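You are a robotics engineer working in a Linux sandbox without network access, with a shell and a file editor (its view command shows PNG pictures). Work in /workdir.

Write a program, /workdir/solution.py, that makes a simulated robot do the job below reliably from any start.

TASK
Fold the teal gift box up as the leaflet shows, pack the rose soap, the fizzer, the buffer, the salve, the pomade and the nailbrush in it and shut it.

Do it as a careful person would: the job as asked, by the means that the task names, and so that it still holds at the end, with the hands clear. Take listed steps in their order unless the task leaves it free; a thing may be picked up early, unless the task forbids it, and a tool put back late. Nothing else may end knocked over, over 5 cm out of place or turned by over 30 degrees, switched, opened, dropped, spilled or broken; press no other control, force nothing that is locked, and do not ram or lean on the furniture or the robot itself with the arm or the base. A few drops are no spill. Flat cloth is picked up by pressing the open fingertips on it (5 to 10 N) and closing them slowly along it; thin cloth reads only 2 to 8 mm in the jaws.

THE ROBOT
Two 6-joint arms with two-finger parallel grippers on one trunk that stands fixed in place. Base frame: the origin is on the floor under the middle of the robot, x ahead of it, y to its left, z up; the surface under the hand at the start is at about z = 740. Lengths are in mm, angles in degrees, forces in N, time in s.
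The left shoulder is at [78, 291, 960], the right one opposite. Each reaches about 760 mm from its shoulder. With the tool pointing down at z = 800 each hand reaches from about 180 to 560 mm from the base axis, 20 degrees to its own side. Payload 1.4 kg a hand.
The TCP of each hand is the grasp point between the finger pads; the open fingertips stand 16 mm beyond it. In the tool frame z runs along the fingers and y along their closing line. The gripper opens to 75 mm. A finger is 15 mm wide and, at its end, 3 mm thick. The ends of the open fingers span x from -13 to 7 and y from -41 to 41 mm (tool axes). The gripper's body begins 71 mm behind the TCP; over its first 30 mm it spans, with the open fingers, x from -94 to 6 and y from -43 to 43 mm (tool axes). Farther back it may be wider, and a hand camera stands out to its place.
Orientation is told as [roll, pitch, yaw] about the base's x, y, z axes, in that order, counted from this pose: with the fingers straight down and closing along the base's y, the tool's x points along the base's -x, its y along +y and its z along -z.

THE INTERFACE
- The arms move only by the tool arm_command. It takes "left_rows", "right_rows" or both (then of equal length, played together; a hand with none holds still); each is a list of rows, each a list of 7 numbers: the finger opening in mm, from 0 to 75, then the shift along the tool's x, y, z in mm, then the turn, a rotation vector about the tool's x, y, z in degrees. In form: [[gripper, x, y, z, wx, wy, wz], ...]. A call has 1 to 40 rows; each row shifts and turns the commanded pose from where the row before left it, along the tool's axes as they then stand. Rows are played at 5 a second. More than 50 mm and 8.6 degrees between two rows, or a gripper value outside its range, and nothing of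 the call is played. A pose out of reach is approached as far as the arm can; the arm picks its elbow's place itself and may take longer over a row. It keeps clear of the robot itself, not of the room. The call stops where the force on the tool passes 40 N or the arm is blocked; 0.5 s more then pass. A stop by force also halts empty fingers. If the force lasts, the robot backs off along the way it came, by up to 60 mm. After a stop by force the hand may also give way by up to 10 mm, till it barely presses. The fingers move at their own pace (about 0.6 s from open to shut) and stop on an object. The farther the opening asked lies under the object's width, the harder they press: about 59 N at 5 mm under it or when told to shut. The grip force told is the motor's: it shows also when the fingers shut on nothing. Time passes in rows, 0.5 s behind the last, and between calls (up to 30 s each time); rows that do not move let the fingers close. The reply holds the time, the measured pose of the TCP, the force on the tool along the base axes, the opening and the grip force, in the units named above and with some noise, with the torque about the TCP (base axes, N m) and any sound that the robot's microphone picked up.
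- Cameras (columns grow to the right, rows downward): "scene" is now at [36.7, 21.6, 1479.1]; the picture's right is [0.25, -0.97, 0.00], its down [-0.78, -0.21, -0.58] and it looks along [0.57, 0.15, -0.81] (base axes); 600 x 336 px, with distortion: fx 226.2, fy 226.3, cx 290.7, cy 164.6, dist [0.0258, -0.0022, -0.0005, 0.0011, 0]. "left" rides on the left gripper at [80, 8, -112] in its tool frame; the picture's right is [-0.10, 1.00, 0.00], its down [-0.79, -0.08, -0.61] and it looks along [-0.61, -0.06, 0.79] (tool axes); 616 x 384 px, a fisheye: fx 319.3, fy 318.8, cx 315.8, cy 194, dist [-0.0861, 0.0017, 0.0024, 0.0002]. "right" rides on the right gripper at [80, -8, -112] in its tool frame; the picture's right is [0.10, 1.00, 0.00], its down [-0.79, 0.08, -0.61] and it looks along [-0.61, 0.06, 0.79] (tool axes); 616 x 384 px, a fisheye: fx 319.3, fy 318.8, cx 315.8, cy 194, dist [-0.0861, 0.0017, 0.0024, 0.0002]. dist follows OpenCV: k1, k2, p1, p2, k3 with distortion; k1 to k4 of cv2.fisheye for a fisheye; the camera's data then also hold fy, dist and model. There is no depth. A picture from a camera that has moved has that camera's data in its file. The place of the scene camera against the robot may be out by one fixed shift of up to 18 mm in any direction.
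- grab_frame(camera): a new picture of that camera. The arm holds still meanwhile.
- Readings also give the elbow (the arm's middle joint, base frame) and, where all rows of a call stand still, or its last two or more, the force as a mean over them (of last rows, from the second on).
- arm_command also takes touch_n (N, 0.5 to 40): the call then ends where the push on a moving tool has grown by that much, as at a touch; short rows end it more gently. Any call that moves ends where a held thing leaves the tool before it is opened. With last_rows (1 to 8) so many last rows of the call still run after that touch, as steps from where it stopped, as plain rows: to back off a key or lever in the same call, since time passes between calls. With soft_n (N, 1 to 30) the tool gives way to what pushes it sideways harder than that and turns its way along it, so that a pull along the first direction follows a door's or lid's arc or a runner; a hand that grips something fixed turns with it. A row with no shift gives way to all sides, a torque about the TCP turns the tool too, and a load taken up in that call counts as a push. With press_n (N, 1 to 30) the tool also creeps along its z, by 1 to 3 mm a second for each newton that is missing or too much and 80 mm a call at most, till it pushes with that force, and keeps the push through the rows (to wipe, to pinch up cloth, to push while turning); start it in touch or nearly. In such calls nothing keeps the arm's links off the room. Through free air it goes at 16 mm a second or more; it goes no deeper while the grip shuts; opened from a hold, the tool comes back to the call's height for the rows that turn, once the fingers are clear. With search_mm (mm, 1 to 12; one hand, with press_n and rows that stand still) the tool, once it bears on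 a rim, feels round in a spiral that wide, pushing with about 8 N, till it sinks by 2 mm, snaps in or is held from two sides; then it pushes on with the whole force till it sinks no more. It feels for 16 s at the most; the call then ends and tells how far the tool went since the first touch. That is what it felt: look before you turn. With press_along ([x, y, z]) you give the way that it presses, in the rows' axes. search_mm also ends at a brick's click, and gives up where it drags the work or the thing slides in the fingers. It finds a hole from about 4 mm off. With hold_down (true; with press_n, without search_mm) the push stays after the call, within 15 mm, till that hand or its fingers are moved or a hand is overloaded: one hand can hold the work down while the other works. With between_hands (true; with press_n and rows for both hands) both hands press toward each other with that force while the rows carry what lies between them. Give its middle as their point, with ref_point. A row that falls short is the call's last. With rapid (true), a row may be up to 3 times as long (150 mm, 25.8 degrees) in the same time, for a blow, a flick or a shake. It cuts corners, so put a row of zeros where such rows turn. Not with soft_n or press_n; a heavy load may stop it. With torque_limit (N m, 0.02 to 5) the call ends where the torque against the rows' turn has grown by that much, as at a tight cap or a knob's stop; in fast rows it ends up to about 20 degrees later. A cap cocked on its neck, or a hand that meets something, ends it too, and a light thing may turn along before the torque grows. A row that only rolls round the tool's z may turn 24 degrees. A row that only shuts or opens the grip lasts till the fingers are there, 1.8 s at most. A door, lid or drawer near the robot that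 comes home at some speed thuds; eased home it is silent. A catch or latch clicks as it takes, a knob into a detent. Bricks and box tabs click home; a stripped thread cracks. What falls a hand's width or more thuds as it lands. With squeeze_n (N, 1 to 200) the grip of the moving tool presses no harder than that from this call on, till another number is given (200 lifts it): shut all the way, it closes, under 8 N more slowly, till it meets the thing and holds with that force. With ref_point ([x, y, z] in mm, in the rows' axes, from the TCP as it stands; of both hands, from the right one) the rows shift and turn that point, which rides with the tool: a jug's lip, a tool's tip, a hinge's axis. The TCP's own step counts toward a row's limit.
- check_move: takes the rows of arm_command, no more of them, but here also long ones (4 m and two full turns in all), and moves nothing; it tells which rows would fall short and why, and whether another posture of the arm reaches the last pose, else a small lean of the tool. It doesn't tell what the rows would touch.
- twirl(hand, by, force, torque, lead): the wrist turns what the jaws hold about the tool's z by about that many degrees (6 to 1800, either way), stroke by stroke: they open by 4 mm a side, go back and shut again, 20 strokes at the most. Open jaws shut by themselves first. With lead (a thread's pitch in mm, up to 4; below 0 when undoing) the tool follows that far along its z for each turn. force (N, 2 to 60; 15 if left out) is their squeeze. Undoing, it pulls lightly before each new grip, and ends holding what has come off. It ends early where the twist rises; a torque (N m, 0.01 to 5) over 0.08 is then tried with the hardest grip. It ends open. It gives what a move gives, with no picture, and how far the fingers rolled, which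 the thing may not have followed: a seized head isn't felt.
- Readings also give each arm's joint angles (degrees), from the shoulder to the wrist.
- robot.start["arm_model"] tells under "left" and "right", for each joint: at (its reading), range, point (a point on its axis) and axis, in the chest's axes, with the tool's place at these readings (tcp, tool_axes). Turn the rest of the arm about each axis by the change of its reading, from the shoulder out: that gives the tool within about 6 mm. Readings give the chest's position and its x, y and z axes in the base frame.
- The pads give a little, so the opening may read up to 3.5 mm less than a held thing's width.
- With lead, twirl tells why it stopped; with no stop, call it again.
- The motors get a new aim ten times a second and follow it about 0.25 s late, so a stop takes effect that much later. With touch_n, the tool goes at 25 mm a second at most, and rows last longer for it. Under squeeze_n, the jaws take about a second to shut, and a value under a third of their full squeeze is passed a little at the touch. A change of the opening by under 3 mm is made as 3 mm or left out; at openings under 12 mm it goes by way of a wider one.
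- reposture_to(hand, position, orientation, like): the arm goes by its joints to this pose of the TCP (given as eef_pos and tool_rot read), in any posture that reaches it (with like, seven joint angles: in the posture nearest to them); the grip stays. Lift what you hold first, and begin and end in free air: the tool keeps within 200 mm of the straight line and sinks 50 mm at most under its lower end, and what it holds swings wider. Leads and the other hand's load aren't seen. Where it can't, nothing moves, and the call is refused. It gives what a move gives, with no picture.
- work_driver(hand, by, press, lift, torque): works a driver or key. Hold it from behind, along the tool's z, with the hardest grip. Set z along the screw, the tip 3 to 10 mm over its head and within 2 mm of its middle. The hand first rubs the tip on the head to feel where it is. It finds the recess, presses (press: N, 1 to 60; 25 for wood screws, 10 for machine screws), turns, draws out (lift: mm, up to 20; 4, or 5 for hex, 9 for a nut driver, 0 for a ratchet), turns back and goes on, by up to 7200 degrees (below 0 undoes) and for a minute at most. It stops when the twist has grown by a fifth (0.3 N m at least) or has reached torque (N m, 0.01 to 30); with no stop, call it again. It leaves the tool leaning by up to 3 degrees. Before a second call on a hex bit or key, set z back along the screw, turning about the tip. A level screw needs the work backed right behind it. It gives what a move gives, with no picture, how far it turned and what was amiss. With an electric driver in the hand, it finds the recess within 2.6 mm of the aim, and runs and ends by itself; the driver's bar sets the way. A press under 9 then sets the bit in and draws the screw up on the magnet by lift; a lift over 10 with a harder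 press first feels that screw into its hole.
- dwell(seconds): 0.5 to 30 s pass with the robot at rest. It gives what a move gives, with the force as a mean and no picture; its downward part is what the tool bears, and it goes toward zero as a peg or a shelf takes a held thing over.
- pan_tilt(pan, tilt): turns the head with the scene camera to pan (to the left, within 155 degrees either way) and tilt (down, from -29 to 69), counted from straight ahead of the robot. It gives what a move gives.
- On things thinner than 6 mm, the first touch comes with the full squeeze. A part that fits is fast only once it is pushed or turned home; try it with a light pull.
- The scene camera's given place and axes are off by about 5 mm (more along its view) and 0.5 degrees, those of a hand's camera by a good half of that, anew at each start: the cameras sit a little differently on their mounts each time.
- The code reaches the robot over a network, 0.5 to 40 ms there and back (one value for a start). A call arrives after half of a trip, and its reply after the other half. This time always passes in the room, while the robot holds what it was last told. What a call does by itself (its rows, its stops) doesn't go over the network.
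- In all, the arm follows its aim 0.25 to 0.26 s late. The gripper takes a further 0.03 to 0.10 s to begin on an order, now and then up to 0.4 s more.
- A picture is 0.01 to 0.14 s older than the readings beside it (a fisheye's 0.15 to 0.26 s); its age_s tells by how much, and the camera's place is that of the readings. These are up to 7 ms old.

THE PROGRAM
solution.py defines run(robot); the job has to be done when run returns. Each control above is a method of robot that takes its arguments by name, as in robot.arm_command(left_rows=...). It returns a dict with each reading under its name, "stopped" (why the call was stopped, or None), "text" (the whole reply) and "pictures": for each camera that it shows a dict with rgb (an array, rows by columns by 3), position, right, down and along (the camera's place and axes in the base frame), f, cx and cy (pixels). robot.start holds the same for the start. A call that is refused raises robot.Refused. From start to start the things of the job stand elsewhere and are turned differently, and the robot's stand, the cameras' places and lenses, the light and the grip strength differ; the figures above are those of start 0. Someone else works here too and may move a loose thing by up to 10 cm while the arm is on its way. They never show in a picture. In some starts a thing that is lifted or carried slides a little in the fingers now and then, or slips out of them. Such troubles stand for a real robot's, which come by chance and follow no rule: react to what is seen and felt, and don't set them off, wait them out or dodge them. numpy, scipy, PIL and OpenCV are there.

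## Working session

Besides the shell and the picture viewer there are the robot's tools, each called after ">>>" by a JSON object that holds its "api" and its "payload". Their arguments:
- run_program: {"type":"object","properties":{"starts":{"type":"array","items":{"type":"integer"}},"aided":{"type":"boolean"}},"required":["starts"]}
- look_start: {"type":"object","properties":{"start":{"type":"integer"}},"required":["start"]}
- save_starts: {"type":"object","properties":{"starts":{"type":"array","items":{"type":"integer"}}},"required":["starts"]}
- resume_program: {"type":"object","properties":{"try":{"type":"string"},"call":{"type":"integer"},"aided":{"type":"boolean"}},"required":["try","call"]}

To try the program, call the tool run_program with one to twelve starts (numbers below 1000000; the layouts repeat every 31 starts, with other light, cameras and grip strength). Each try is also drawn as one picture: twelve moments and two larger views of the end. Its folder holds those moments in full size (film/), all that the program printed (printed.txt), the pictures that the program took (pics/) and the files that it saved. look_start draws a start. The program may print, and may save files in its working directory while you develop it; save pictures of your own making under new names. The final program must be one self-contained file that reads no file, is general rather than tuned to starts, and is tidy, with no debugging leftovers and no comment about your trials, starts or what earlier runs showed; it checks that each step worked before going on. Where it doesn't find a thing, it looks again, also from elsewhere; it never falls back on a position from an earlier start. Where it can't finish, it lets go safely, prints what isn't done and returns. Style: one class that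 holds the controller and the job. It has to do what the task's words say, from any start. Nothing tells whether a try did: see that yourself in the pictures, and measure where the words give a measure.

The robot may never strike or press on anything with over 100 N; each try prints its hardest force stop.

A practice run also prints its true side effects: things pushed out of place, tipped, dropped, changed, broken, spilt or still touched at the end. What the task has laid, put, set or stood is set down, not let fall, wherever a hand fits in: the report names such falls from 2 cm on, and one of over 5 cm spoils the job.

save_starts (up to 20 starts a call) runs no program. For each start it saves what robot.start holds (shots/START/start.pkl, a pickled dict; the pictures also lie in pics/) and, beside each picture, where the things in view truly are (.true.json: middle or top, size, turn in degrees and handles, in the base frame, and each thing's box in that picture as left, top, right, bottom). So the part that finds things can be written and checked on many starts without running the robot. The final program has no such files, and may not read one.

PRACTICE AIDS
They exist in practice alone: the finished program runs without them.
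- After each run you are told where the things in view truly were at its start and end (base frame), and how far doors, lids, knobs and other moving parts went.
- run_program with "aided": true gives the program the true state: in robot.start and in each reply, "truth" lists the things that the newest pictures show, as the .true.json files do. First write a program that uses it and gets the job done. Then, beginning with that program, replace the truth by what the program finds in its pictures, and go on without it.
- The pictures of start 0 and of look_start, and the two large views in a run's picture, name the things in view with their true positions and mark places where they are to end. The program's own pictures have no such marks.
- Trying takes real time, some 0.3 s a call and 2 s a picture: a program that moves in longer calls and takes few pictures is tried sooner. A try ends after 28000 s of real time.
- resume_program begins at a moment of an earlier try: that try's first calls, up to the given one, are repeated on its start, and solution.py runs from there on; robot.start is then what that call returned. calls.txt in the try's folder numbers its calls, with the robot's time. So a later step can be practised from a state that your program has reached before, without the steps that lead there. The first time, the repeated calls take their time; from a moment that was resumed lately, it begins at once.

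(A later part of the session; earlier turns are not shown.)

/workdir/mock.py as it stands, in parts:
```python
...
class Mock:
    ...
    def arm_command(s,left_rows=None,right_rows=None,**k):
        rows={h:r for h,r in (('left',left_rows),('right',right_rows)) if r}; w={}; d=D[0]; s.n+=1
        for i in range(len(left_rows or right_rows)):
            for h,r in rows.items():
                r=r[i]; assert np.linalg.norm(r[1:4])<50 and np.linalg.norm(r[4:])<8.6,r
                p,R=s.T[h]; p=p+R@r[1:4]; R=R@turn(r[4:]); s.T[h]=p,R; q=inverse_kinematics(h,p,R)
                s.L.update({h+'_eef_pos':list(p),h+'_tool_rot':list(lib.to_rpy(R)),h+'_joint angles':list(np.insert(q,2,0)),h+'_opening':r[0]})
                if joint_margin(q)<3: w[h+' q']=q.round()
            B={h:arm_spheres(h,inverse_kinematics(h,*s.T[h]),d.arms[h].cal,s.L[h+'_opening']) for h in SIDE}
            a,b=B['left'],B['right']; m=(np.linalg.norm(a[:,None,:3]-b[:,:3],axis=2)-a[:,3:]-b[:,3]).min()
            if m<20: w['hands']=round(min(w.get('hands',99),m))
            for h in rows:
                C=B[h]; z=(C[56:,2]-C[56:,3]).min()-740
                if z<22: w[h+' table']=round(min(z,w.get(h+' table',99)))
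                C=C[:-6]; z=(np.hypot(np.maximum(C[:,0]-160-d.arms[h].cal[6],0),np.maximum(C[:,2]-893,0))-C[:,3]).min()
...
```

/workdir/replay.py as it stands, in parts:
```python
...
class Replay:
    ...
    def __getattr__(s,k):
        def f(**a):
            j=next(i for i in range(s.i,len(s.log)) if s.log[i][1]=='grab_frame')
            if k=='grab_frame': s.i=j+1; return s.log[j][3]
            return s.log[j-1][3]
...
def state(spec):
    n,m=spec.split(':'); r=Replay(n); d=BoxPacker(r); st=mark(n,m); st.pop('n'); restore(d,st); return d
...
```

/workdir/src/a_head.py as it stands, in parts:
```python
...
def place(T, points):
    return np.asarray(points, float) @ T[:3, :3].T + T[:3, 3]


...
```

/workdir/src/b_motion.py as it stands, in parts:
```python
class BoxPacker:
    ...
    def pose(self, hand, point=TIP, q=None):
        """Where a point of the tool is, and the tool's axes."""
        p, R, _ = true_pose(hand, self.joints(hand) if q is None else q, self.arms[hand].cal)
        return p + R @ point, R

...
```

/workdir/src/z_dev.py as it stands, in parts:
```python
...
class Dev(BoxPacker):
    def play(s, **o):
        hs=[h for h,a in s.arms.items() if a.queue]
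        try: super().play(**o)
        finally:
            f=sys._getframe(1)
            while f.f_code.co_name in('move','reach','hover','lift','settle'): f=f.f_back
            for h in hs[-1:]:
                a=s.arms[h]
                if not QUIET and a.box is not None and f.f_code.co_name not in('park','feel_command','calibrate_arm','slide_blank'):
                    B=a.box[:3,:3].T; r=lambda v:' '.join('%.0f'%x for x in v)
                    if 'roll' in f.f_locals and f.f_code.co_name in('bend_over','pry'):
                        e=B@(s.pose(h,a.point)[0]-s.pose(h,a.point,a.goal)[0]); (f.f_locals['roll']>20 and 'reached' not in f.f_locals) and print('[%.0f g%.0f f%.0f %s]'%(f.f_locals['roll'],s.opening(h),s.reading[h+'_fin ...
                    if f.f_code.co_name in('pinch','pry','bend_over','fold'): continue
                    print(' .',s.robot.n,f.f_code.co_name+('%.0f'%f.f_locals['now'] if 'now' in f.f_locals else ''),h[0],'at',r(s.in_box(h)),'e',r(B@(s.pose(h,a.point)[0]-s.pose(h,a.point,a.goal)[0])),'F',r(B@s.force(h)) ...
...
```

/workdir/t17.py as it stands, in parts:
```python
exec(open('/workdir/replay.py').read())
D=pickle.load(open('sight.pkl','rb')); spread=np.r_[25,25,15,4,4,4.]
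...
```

>>> {"api": "run_program", "payload": {"starts": [31,9,5], "aided": true}}

```text
start 31: the program ran to its end; ended at 1274 s after 604 calls; force stops 2, the hardest at 40 N; side effects: none; picture: runs/076_start31/film.png
truly, at the start (base frame, mm): teal gift box middle [359.0, 27.0, 741.0], turned -3.0 degrees; rose soap middle [613.0, -288.0, 750.0], turned -164.0 degrees; teal gift box inside top [359.0, 28.0, 743.0], turned -3.0 degrees; fizzer middle [375.0, -283.0, 750.0], turned 110.0 degrees; buffer middle [538.0, 491.0, 750.0], turned -153.0 degrees; salve middle [450.0, -396.0, 749.0], turned -7.0 degrees; pomade middle [365.0, 473.0, 749.0], turned -169.0 degrees; nailbrush middle [549.0, 362.0, 750.0], turned -120.0 degrees; teal gift box lid flap middle [375.0, 330.0, 741.0], turned to 0.0 degrees (shut 90.0, open 0.0); teal gift box left lid wing middle [260.0, 243.0, 741.0], turned to 0.0 degrees (shut 90.0, open 0.0); teal gift box lid middle [370.0, 234.0, 741.0], turned to 0.0 degrees (shut 90.0, open 0.0); teal gift box inner wall middle [351.0, -135.0, 741.0], turned to -0.0 degrees (shut 90.0, open 0.0); teal gift box wall top middle [352.0, -107.0, 741.0], turned to -0.0 degrees (shut 90.0, open 0.0); teal gift box left back ear middle [244.0, 139.0, 741.0], turned to 0.0 degrees (shut 90.0, open 0.0); teal gift box right lid wing middle [481.0, 231.0, 741.0], turned to 0.0 degrees (shut 90.0, open 0.0); teal gift box front wall middle [354.0, -79.0, 741.0], turned to -0.0 degrees (shut 90.0, open 0.0)
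truly, at the end (base frame, mm): teal gift box middle [370.0, -1.0, 742.0], turned -1.0 degrees; rose soap middle [530.0, -264.0, 750.0], turned -180.0 degrees; teal gift box inside top [370.0, 1.0, 743.0], turned -1.0 degrees; fizzer middle [375.0, -283.0, 750.0], turned 110.0 degrees; buffer middle [476.0, 398.0, 750.0], turned -179.0 degrees; salve middle [450.0, -396.0, 749.0], turned -7.0 degrees; pomade middle [365.0, 473.0, 749.0], turned -169.0 degrees; nailbrush middle [491.0, 474.0, 750.0], turned -150.0 degrees; teal gift box lid flap middle [375.0, 303.0, 742.0], turned to 0.1 degrees (shut 90.0, open 0.0); teal gift box left lid wing middle [263.0, 211.0, 742.0], turned to 0.1 degrees (shut 90.0, open 0.0); teal gift box lid middle [373.0, 206.0, 741.0], turned to -0.0 degrees (shut 90.0, open 0.0)
truly, parts that move: teal gift box lid flap turns from 90 (shut) to 0 (open) degrees: 0 at the start, 0 to 0.1 on the way, 0.1 at the end; teal gift box left lid wing turns from 90 (shut) to 0 (open) degrees: 0 at the start, 0 to 0.1 on the way, 0.1 at the end; teal gift box lid turns from 90 (shut) to 0 (open) degrees: 0 at the start, 0 to 5.9 on the way, -0 at the end; teal gift box inner wall turns from 90 (shut) to 0 (open) degrees: -0 at the start, -0 to 111.2 on the way, 57.4 at the end; teal gift box wall top turns from 90 (shut) to 0 (open) degrees: -0 at the start, -0.4 to 13.5 on the way, 1 at the end; teal gift box left back ear turns from 90 (shut) to 0 (open) degrees: 0 at the start, -4.2 to 147.6 on the way, 81.3 at the end; teal gift box right lid wing turns from 90 (shut) to 0 (open) degrees: 0 at the start, 0 to 0.1 on the way, 0.1 at the end; teal gift box front wall turns from 90 (shut) to 0 (open) degrees: -0 at the start, -1.7 to 99.9 on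 the way, 55.9 at the end
ai+2-1/-2]
 [152 r 0.71 ros-3+1/0] z-0 p26 g34/34 f11 z+4 [171 r 0.74 ros-2+1/0]

== far_wall 175 F360,20/-3 F376,-46/-1 0(0) 27(28) 46(46) 70(71) 75(76)
== near_wall 253 F384,-44/-1 F422,-38/-1 F408,-40/0 -1(0) 16(16)  !! 311 stops so far: 1, the hardest at 40 N | stopped in row 1 (right hand): the force on the tool passed its limit at 40 N (the readings are from after the stop); the commanded pose is now the measured one

 MISHAP 311 stopped in row 1 (right hand): the force on the tool passed its limit at 40 N (the reading [('fold_side_wall', 1223), ('fold', 1210), ('pinch', 1162), ('pry', 1176)]
 F408,-40/1 F408,-40/1 16(18) 32(34) 50(52) 72(73)
== ears 373 F403,-41/0 F373,-4/0 -1(-0)L 78(78) -1(-1)LL 81(81) -0(-0) 77(77) -1(-1)LL 81(82)
== inner 464 F373,-6/1@468q0.73 -3(0) 23(23)L 58(57)
== front 501 0(-0) 120(57)  !! 531 stops so far: 2, the hardest at 40 N | stopped in row 2 (right hand): the force on the tool passed its limit at 40 N (the readings are from after the stop); the commanded pose is now the measured one

 MISHAP 531 stopped in row 2 (right hand): the force on the tool passed its limit at 40 N (the reading [('fold_front', 1372), ('roll_in', 1326)]
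 F372,-6/-1@544q0.85 52(56) 9(58)@551q0.55
 MISHAP 551 the box is not where it was [('fold_front', 1370), ('raise_front_wall', 1298), ('look', 1869), ('look', 963)]
 F371,-6/-1@560q0.79 52(56) 8(58)@567q0.55
 MISHAP 567 the box is not where it was [('fold_front', 1370), ('raise_front_wall', 1298), ('look', 1869), ('look', 963)]
 F372,-6/-1@576q0.80 52(56) 7(58)@583q0.50
 MISHAP 583 the box is not where it was [('fold_front', 1370), ('raise_front_wall', 1298), ('look', 1869), ('look', 963)]
 F372,-7/-1@592q0.81 54(56) 8(58)@599q0.48
 MISHAP 599 the box is not where it was [('fold_front', 1370), ('raise_front_wall', 1298), ('look', 1869), ('look', 963)]

FAILED 604 RuntimeError('the box is not where it was') [('attempt', 1804), ('fold_front', 1370), ('raise_front_wall', 1298), ('look', 1869), ('look', 963)]
mishaps [(311, 'stopped in row 1 (right hand): the force'), (531, 'stopped in row 2 (right hand): the force'), (551, 'the box is not where it was'), (567, 'the box is not where it was'), (583, 'the box is not where it was'), (599, 'the box is not where it was')]
last {'box': array([370.,   0.,  -1.,   0.]), 'far wall': 76, 'far front ear': 80, 'far back ear': 77, 'near wall': 73, 'near front ear': 81, 'near back ear': 82, 'lid': 0, 'back wall': 0, 'front wall': 56, 'inner wall': 58, 'rim': 1}

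start 9: the program ran to its end; ended at 1354 s after 695 calls; force stops 1, the hardest at 70 N; side effects: gift on the floor; picture: runs/076_start9/film.png
truly, at the start (base frame, mm): teal gift box middle [508.0, -153.0, 741.0], turned -10.0 degrees; rose soap middle [376.0, -388.0, 750.0], turned -158.0 degrees; teal gift box inside top [509.0, -151.0, 743.0], turned -10.0 degrees; fizzer middle [592.0, -390.0, 750.0], turned -36.0 degrees; buffer middle [524.0, 260.0, 750.0], turned -82.0 degrees; salve middle [492.0, -395.0, 749.0], turned 113.0 degrees; pomade middle [770.0, 147.0, 749.0], turned 130.0 degrees; nailbrush middle [405.0, 222.0, 750.0], turned 69.0 degrees; teal gift box left back ear middle [408.0, -28.0, 741.0], turned to 0.0 degrees (shut 90.0, open 0.0); teal gift box left lid wing middle [436.0, 74.0, 741.0], turned to 0.0 degrees (shut 90.0, open 0.0); teal gift box left side middle [389.0, -132.0, 741.0], turned to 0.0 degrees (shut 90.0, open 0.0); teal gift box lid middle [544.0, 52.0, 741.0], turned to 0.0 degrees (shut 90.0, open 0.0); teal gift box back wall middle [527.0, -48.0, 741.0], turned to -0.0 degrees (shut 90.0, open 0.0); teal gift box left front ear middle [371.0, -237.0, 741.0], turned to -0.0 degrees (shut 90.0, open 0.0); teal gift box lid flap middle [561.0, 147.0, 741.0], turned to 0.0 degrees (shut 90.0, open 0.0); teal gift box inner wall middle [480.0, -312.0, 741.0], turned to 0.0 degrees (shut 90.0, open 0.0)
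truly, at the end (base frame, mm): teal gift box middle [95.0, -253.0, 39.0], turned -64.0 degrees; rose soap middle [376.0, -388.0, 750.0], turned -158.0 degrees; teal gift box inside top [97.0, -253.0, 40.0], turned -64.0 degrees; fizzer middle [439.0, -436.0, 750.0], turned -29.0 degrees; buffer middle [419.0, 383.0, 750.0], turned 0.0 degrees; salve middle [492.0, -395.0, 749.0], turned 113.0 degrees; pomade middle [498.0, 452.0, 749.0], turned 130.0 degrees; nailbrush middle [518.0, 353.0, 750.0], turned -1.0 degrees
truly, parts that move: teal gift box left back ear turns from 90 (shut) to 0 (open) degrees: 0 at the start, -0.1 to 143.7 on the way, 75.8 at the end; teal gift box left lid wing turns from 90 (shut) to 0 (open) degrees: 0 at the start, 0 to 0.1 on the way, 0.1 at the end; teal gift box left side turns from 90 (shut) to 0 (open) degrees: 0 at the start, 0 to 134.2 on the way, 73.3 at the end; teal gift box lid turns from 90 (shut) to 0 (open) degrees: 0 at the start, 0 to 2.1 on the way, -0 at the end; teal gift box back wall turns from 90 (shut) to 0 (open) degrees: -0 at the start, -2.7 to 0.5 on the way, 0 at the end; teal gift box left front ear turns from 90 (shut) to 0 (open) degrees: -0 at the start, -0.1 to 143.9 on the way, 74.2 at the end; teal gift box lid flap turns from 90 (shut) to 0 (open) degrees: 0 at the start, 0 to 0.1 on the way, 0 at the end; teal gift box inner wall turns from 90 (shut) to 0 (open) degrees: 0 at the start, 0 to 11.6 on the way, 0.2 at the end
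annot reach [('rake', 1708), ('touch_down', 1894), ('touch_down', 1642), ('add_line', 696)]
 F517,-155/-10 RAKE pomade [780.2 144.3]
 [198 l 0.78 pom+4-5]
 MISHAP 199 the left hand cannot reach [('rake', 1708), ('touch_down', 1894), ('touch_down', 1642), ('add_line', 696)]
 F517,-155/-10 RAKE pomade [780.2 144.3]
 [215 l 0.77 pom+4-5]
 MISHAP 216 the left hand cannot reach [('rake', 1708), ('touch_down', 1894), ('touch_down', 1642), ('add_line', 696)]
 F517,-155/-10 RAKE pomade [779.6 144.3]
 [232 l 0.77 pom+4-4] z+5 RAKE pomade [712.2 161.1]
 [244 l 0.79 pom+2-4] z+1 [257 l 0.78 pom+3-1] z+3 p38 g41/42 f12 z+6 [279 l 0.72 pom+2-1]

== far_wall 283 F517,-155/-10 F388,-39/-3 1(0) 25(26) 44(45) 68(68) 70(68) 74(73)
== near_wall 371 F393,-38/-3 F464,-39/-2 F451,-40/-1 -0(0) 14(16) 24(26)LL 49(52) 69(70) 74(75)
== ears 481 F449,-41/-2 F380,-8/-0 -0(0)LL 77(76) -1(0)L 75(75) 0(0)LL 77(78) 0(0)LL 76(76)@572q0.73
== inner 577 F369,-3/-0@581q0.75 F432,-12/-1@598q0.80 F416,-11/0@615q0.80 -2(0)  !! 626 stops so far: 1, the hardest at 70 N | stopped in row 2 (right hand): the force on the tool passed its limit at 70 N (the readings are from after the stop); the commanded pose is now the measured one

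 MISHAP 626 stopped in row 2 (right hand): the force on the tool passed its limit at 70 N (the reading [('crease_inner_wall', 1285), ('fold', 1210), ('pinch', 1162), ('pry', 1179)]
  !! 631 heard: thud, thud | stops so far: 1, the hardest at 70 N
 F416,-10/0@645q0.00
 MISHAP 645 the box cannot be found [('find_box', 1876), ('find_box', 947)]
 F416,-10/0@660q0.00
 MISHAP 660 the box cannot be found [('find_box', 1876), ('find_box', 947)]
 F416,-10/0@675q0.00
 MISHAP 675 the box cannot be found [('find_box', 1876), ('find_box', 947)]
 F416,-10/0@690q0.00
 MISHAP 690 the box cannot be found [('find_box', 1876), ('find_box', 947)]

FAILED 695 RuntimeError('the box cannot be found') [('attempt', 1803), ('find_box', 1876), ('find_box', 947)]
mishaps [(182, 'the left hand cannot reach'), (199, 'the left hand cannot reach'), (216, 'the left hand cannot reach'), (626, 'stopped in row 2 (right hand): the force'), (645, 'the box cannot be found'), (660, 'the box cannot be found'), (675, 'the box cannot be found'), (690, 'the box cannot be found')]
last {'box': array([  95., -253.,  -64.,   17.]), 'far wall': 71, 'near wall': 73, 'far front ear': 76, 'lid': 1, 'back wall': 0, 'near front ear': 75, 'far back ear': 78, 'front wall': -1, 'near back ear': 76, 'inner wall': 1, 'rim': 0}

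start 5: the program ran to its end; ended at 1466 s after 726 calls; force stops 4, the hardest at 41 N; side effects: none; picture: runs/076_start5/film.png
truly, at the start (base frame, mm): teal gift box middle [433.0, -56.0, 741.0], turned -179.0 degrees; rose soap middle [587.0, -453.0, 750.0], turned -76.0 degrees; teal gift box inside top [433.0, -57.0, 743.0], turned -179.0 degrees; fizzer middle [392.0, -531.0, 750.0], turned 71.0 degrees; buffer middle [429.0, 189.0, 750.0], turned -11.0 degrees; salve middle [323.0, -353.0, 749.0], turned -65.0 degrees; pomade middle [256.0, 18.0, 749.0], turned 12.0 degrees; nailbrush middle [502.0, 289.0, 750.0], turned -123.0 degrees; teal gift box right lid wing middle [327.0, -268.0, 741.0], turned to 0.0 degrees (shut 90.0, open 0.0); teal gift box right back ear middle [315.0, -164.0, 741.0], turned to 0.0 degrees (shut 90.0, open 0.0); teal gift box lid middle [437.0, -263.0, 741.0], turned to 0.0 degrees (shut 90.0, open 0.0); teal gift box back wall middle [436.0, -162.0, 741.0], turned to -0.0 degrees (shut 90.0, open 0.0); teal gift box right side middle [312.0, -58.0, 741.0], turned to 0.0 degrees (shut 90.0, open 0.0); teal gift box lid flap middle [439.0, -359.0, 741.0], turned to 0.0 degrees (shut 90.0, open 0.0); teal gift box left lid wing middle [548.0, -264.0, 741.0], turned to 0.0 degrees (shut 90.0, open 0.0); teal gift box left back ear middle [556.0, -159.0, 741.0], turned to 0.0 degrees (shut 90.0, open 0.0)
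truly, at the end (base frame, mm): teal gift box middle [379.0, -42.0, 742.0], turned 177.0 degrees; rose soap middle [432.0, -441.0, 750.0], turned -30.0 degrees; teal gift box inside top [379.0, -44.0, 743.0], turned 177.0 degrees; fizzer middle [392.0, -531.0, 750.0], turned 71.0 degrees; buffer middle [334.0, 322.0, 750.0], turned 0.0 degrees; salve middle [506.0, -430.0, 749.0], turned -35.0 degrees; pomade middle [412.0, 283.0, 749.0], turned 72.0 degrees; nailbrush middle [502.0, 289.0, 750.0], turned -123.0 degrees; teal gift box lid flap middle [364.0, -346.0, 742.0], turned to 0.1 degrees (shut 90.0, open 0.0); teal gift box right lid wing middle [258.0, -247.0, 742.0], turned to 0.1 degrees (shut 90.0, open 0.0); teal gift box lid middle [369.0, -249.0, 741.0], turned to 0.0 degrees (shut 90.0, open 0.0); teal gift box left lid wing middle [479.0, -258.0, 742.0], turned to 0.1 degrees (shut 90.0, open 0.0)
truly, parts that move: teal gift box right lid wing turns from 90 (shut) to 0 (open) degrees: 0 at the start, 0 to 0.1 on the way, 0.1 at the end; teal gift box right back ear turns from 90 (shut) to 0 (open) degrees: 0 at the start, -5.6 to 146.2 on the way, 76.3 at the end; teal gift box lid turns from 90 (shut) to 0 (open) degrees: 0 at the start, 0 to 1 on the way, 0 at the end; teal gift box back wall turns from 90 (shut) to 0 (open) degrees: -0 at the start, -1.1 to 0.2 on the way, -0 at the end; teal gift box right side turns from 90 (shut) to 0 (open) degrees: 0 at the start, 0 to 137.3 on the way, 69.5 at the end; teal gift box lid flap turns from 90 (shut) to 0 (open) degrees: 0 at the start, 0 to 0.1 on the way, 0.1 at the end; teal gift box left lid wing turns from 90 (shut) to 0 (open) degrees: 0 at the start, 0 to 0.1 on the way, 0.1 at the end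; teal gift box left back ear turns from 90 (shut) to 0 (open) degrees: 0 at the start, -5.3 to 146.7 on the way, 76.5 at the end
 4 (left hand): the force on the tool passed its limit at 40 N (the readings [('fold_side_wall', 1223), ('fold', 1210), ('pinch', 1162), ('pry', 1179)]
 F372,40/1 F372,40/1 19(0) 39(0) 71(0) 76(0)
== near_wall 312 F380,33/1 F421,42/1 F407,39/-1 -1(76) 19(76) 35(76) 67(76) 70(76)
== ears 409 F401,39/-0 F372,4/-1 -2(-1)LL 77(-1) -1(77)L 77(77)@462q0.68 -1(-1)L 77(-1) -0(77)@486q0.78LL 77(77)@496q0.79
== inner 501 F369,8/0@505q0.74 -3(0) 20(25) 55(56)
== front 533 -8(0) 124(56)  !! 561 stops so far: 2, the hardest at 40 N | stopped in row 2 (left hand): the force on the tool passed its limit at 40 N (the readings are from after the stop); the commanded pose is now the measured one

 MISHAP 561 stopped in row 2 (left hand): the force on the tool passed its limit at 40 N (the readings [('fold_front', 1372), ('roll_in', 1326)]
 F367,17/1@574q0.79 56(55) 2(56)  !! 599 stops so far: 3, the hardest at 41 N | stopped in row 2 (left hand): the force on the tool passed its limit at 41 N (the readings are from after the stop); the commanded pose is now the measured one

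 MISHAP 599 stopped in row 2 (left hand): the force on the tool passed its limit at 41 N (the readings [('fold_front', 1372), ('roll_in', 1326)]
 F365,14/1@612q0.82@615q0.67 52(55) 12(56)  !! 637 stops so far: 4, the hardest at 41 N | stopped in row 2 (left hand): the force on the tool passed its limit at 41 N (the readings are from after the stop); the commanded pose is now the measured one

 MISHAP 637 stopped in row 2 (left hand): the force on the tool passed its limit at 41 N (the readings [('fold_front', 1372), ('roll_in', 1326)]
 F363,7/2@650q0.82 56(55) 6(56)L
 MISHAP 675 the inner wall does not lie flat [('fold_front', 1372), ('roll_in', 1339)]
 F372,-19/-1@689q0.77@692q0.62 56(55) 55(26)LLL
 MISHAP 716 the inner wall does not lie flat [('fold_front', 1372), ('roll_in', 1339)]

FAILED 726 RuntimeError('the inner wall does not lie flat') [('attempt', 1804), ('fold_front', 1372), ('roll_in', 1339)]
mishaps [(250, 'stopped in row 4 (left hand): the force '), (561, 'stopped in row 2 (left hand): the force '), (599, 'stopped in row 2 (left hand): the force '), (637, 'stopped in row 2 (left hand): the force '), (675, 'the inner wall does not lie flat'), (716, 'the inner wall does not lie flat')]
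last {'box': array([379., -42., 177.,   0.]), 'near wall': 72, 'near front ear': 78, 'near back ear': 77, 'far wall': 70, 'far front ear': 78, 'far back ear': 76, 'inner wall': 25, 'rim': 0, 'front wall': 63}
```

```bash
cd /workdir
cat > tc.py <<'E'
"""tc.py run:mark hand from to names: tip in box frame, force reading, opening and truth per call"""
exec(open('/workdir/replay.py').read()); np.set_printoptions(precision=0)
d=state(sys.argv[1]); h=sys.argv[2]; lo,hi=map(int,sys.argv[3:5]); names=sys.argv[5].split(','); B=np.linalg.inv(d.arms[h].box if d.arms[h].box is not None else d.box)
for n,k,a,o in d.robot.log:
    if lo<=n<=hi and k!='grab_frame':
        d.reading=o; p,R=d.pose(h); z=B[:3,:3]@R[:,2]
        T={t['name'].replace('teal gift box ','').replace('teal gift ',''):t for t in o.get('truth',[])}
        row=[(T[m]['now'] if 'now' in T[m] else '%g,%g,%g/%g/%g'%(*T[m]['centre'],T[m].get('yaw'),T[m].get('tilt'))) if m in T else '-' for m in names]
        print(n,''.join(x[0]+str(len(v)) for x,v in a.items() if 'rows' in x),place(B,p).round(),np.degrees(np.arctan2(z[:2],-z[2])).round(),'F',(B[:3,:3]@o[h+'_force']).round(),'g%.0f/%s f%.0f'%(o[h+'_opening'],'%.0f'%a[h+'_rows'][-1][0] if h+'_rows' in a else '',o[h+'_finger_force']),*row)
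E
python3 tc.py 076_start31:front right 512 533 "front wall,wall top,inner wall,left side,right side,left front ear,right front ear"; python3 tc.py 076_start9:inner right 618 632 "inner wall,front wall,box"
```

```text
512 r5 [   0. -118.   26.] [-1. 40.] F [-2. -3.  9.] g75/75 f0 0.0 1.1 56.9 72.8 - 81.0 77.4
513 r6 [   4. -105.   27.] [-0. 39.] F [-3. -8.  6.] g75/75 f0 2.6 1.0 56.9 72.8 - 81.0 77.4
514 r17 [  2. -77.  65.] [-0. 39.] F [ 4. -4. -2.] g75/75 f0 55.1 1.0 56.9 72.8 - 81.0 78.1
515 r12 [   1. -114.   35.] [-1. 50.] F [-1.  1.  1.] g75/75 f0 24.3 1.0 56.9 72.8 - 81.0 77.7
516 r22 [ -3. -52.  60.] [-2. 42.] F [-1. -7. -2.] g75/75 f0 90.1 0.8 55.0 71.6 - 94.3 92.9
517 r2 [ -2. -51.  63.] [-2. 42.] F [ 2. -4. -4.] g75/75 f0 92.1 0.6 54.2 71.6 - 97.3 96.3
518 r1 [ -1. -50.  64.] [-2. 42.] F [-1. -6. -4.] g75/75 f0 92.4 0.6 54.2 71.7 - 97.7 97.4
519 r1 [ -1. -50.  64.] [-1. 42.] F [-1. -6. -3.] g75/75 f0 93.0 0.6 54.2 71.7 - 98.7 99.6
520 r1 [ -0. -50.  65.] [-1. 42.] F [-1. -7. -3.] g75/75 f0 93.4 0.6 54.2 71.7 - 100.2 101.2
521 r19 [ 15. -54.  70.] [ 2. 47.] F [ 3. -6. -2.] g48/48 f2 99.9 0.6 54.2 67.4 - - 131.3
522 r30 [ 14. -62.  61.] [2. 2.] F [-2. -4. 16.] g55/55 f0 96.8 7.0 69.5 72.6 - 118.9 115.6
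523 r2 [ 15. -61.  60.] [2. 2.] F [-1. -4. 19.] g55/55 f0 96.8 7.5 70.5 73.3 - 119.7 116.4
524 r2 [ 15. -61.  59.] [2. 2.] F [ 1. -0. 25.] g55/55 f0 96.7 8.4 71.1 74.0 - 120.6 117.2
525 r2 [ 14. -62.  58.] [2. 2.] F [ 0. -3. 26.] g55/55 f0 96.5 9.4 71.6 74.7 - 121.3 118.0
526 r2 [ 13. -63.  56.] [2. 2.] F [ 2. -2. 27.] g55/55 f0 96.3 11.0 71.7 75.5 - 122.1 118.8
527 r2 [ 12. -63.  51.] [2. 2.] F [ 1. -4. 28.] g55/55 f0 96.1 11.7 72.4 76.3 - 122.7 119.4
528 r2 [ 11. -64.  50.] [2. 2.] F [ 2. -4. 30.] g55/55 f0 95.9 12.3 73.2 77.1 - 123.2 119.9
529 r2 [ 11. -64.  49.] [2. 1.] F [ 1. -4. 33.] g55/55 f0 95.6 13.2 73.8 77.9 - 123.7 120.5
530 r2 [ 11. -64.  48.] [2. 1.] F [-1. -4. 36.] g55/55 f0 95.4 13.5 74.7 78.6 - 124.0 120.8
531 r2 [ 11. -63.  55.] [1. 3.] F [2. 1. 3.] g55/55 f0 93.5 7.5 81.9 78.2 - 120.7 109.4
532 r1 [ 12. -63.  56.] [1. 3.] F [2. 1. 4.] g55/55 f0 93.4 7.5 82.1 78.2 - 120.6 108.5
533 r4 [ 12. -68.  76.] [1. 1.] F [ 1. -1. -2.] g55/55 f0 57.8 1.0 59.2 73.1 - - 79.5
619 r8 [  47. -170.    7.] [-0.  4.] F [-2.  2.  2.] g60/61 f0 0.2 0.0 407,-8,742/0/0
620 r1 [  48. -167.    9.] [-0.  5.] F [-0. -0. -1.] g60/61 f0 0.2 0.0 407,-8,742/0/0
621 r13 [  51. -170.    2.] [1. 3.] F [ 2.  4. 24.] g59/61 f0 0.2 0.0 407,-8,742/0/0
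622 r1 [  50. -168.    2.] [1. 3.] F [-3. -1. 22.] g50/26 f21 0.2 -0.0 407,-11,742/0/0
623  [  51. -168.    2.] [1. 3.] F [-1. -0. 23.] g50/ f21 0.2 -0.0 407,-11,742/0/0
624 r3 [  50. -167.    4.] [ 0. -2.] F [-2. -2. 22.] g50/26 f16 4.3 -0.1 407,-11,742/0/0
625 r6 [  50. -165.   10.] [  3. -14.] F [-2. -3. 21.] g50/26 f15 11.6 -0.1 407,-11,742/0/0
626 r7 [  21. -169.   13.] [ -3. -16.] F [-0.  0.  2.] g47/26 f0 0.7 -1.1 296,-8,742/22/1
627 r1 [  22. -169.   12.] [ -3. -15.] F [-2. -1.  1.] g26/26 f0 0.4 -0.7 297,-9,741/22/2
628 r6 [  20. -157.   54.] [ -3. -15.] F [-0. -1. -1.] g26/26 f0 0.2 -0.4 288,-14,710/36/37
629 l1 [  20. -156.   54.] [ -3. -15.] F [ 0. -1. -1.] g26/ f0 0.2 -0.5 278,-19,702/40/38
630 l4 [  20. -156.   55.] [ -3. -15.] F [ 0. -1. -1.] g26/ f0 0.2 -1.0 270,-23,695/43/38
631 l34r34 [-103. -500.  245.] [ 8. -7.] F [ 3. -1.  1.] g26/26 f0 - - 95,-253,39/-64/17
632 l1 [-103. -500.  245.] [ 8. -7.] F [ 3. -1.  1.] g26/ f0 - - 95,-253,39/-64/17
```

```bash
cd /workdir && ls && wc -l src/*.py
```

```text
build.py
cal31.pkl
calb0.pkl
calb13.pkl
calb31.pkl
calb4.pkl
dev
e0.py
e1.py
e2.py
e3_rise.py
e4.py
e5.py
e6.py
ev.py
evc.py
fl.py
flatfit.py
fo.py
items_data.py
last.sh
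lib.py
log.pkl
mk.sh
mock.py
mont.py
pics
rc.py
replay.py
runs
shots
sight.pkl
solution.py
src
start0
sub.py
sv.py
t1.py
t10.py
t11.py
t12.py
t13.py
t14.py
t15.py
t16.py
t17.py
t18.py
t19.py
t2.py
t20.py
t2b.py
t3.py
t3b.py
t4.py
t5.py
t6.py
t7.py
t8.py
t9.py
tc.py
tr.py
v
vl.py
  476 src/a_head.py
  108 src/a_items.py
  264 src/b_motion.py
  184 src/c_sight.py
  233 src/d_fold.py
  282 src/e_tray.py
  232 src/f_items.py
   47 src/g_job.py
  105 src/z_dev.py
 1931 total
```

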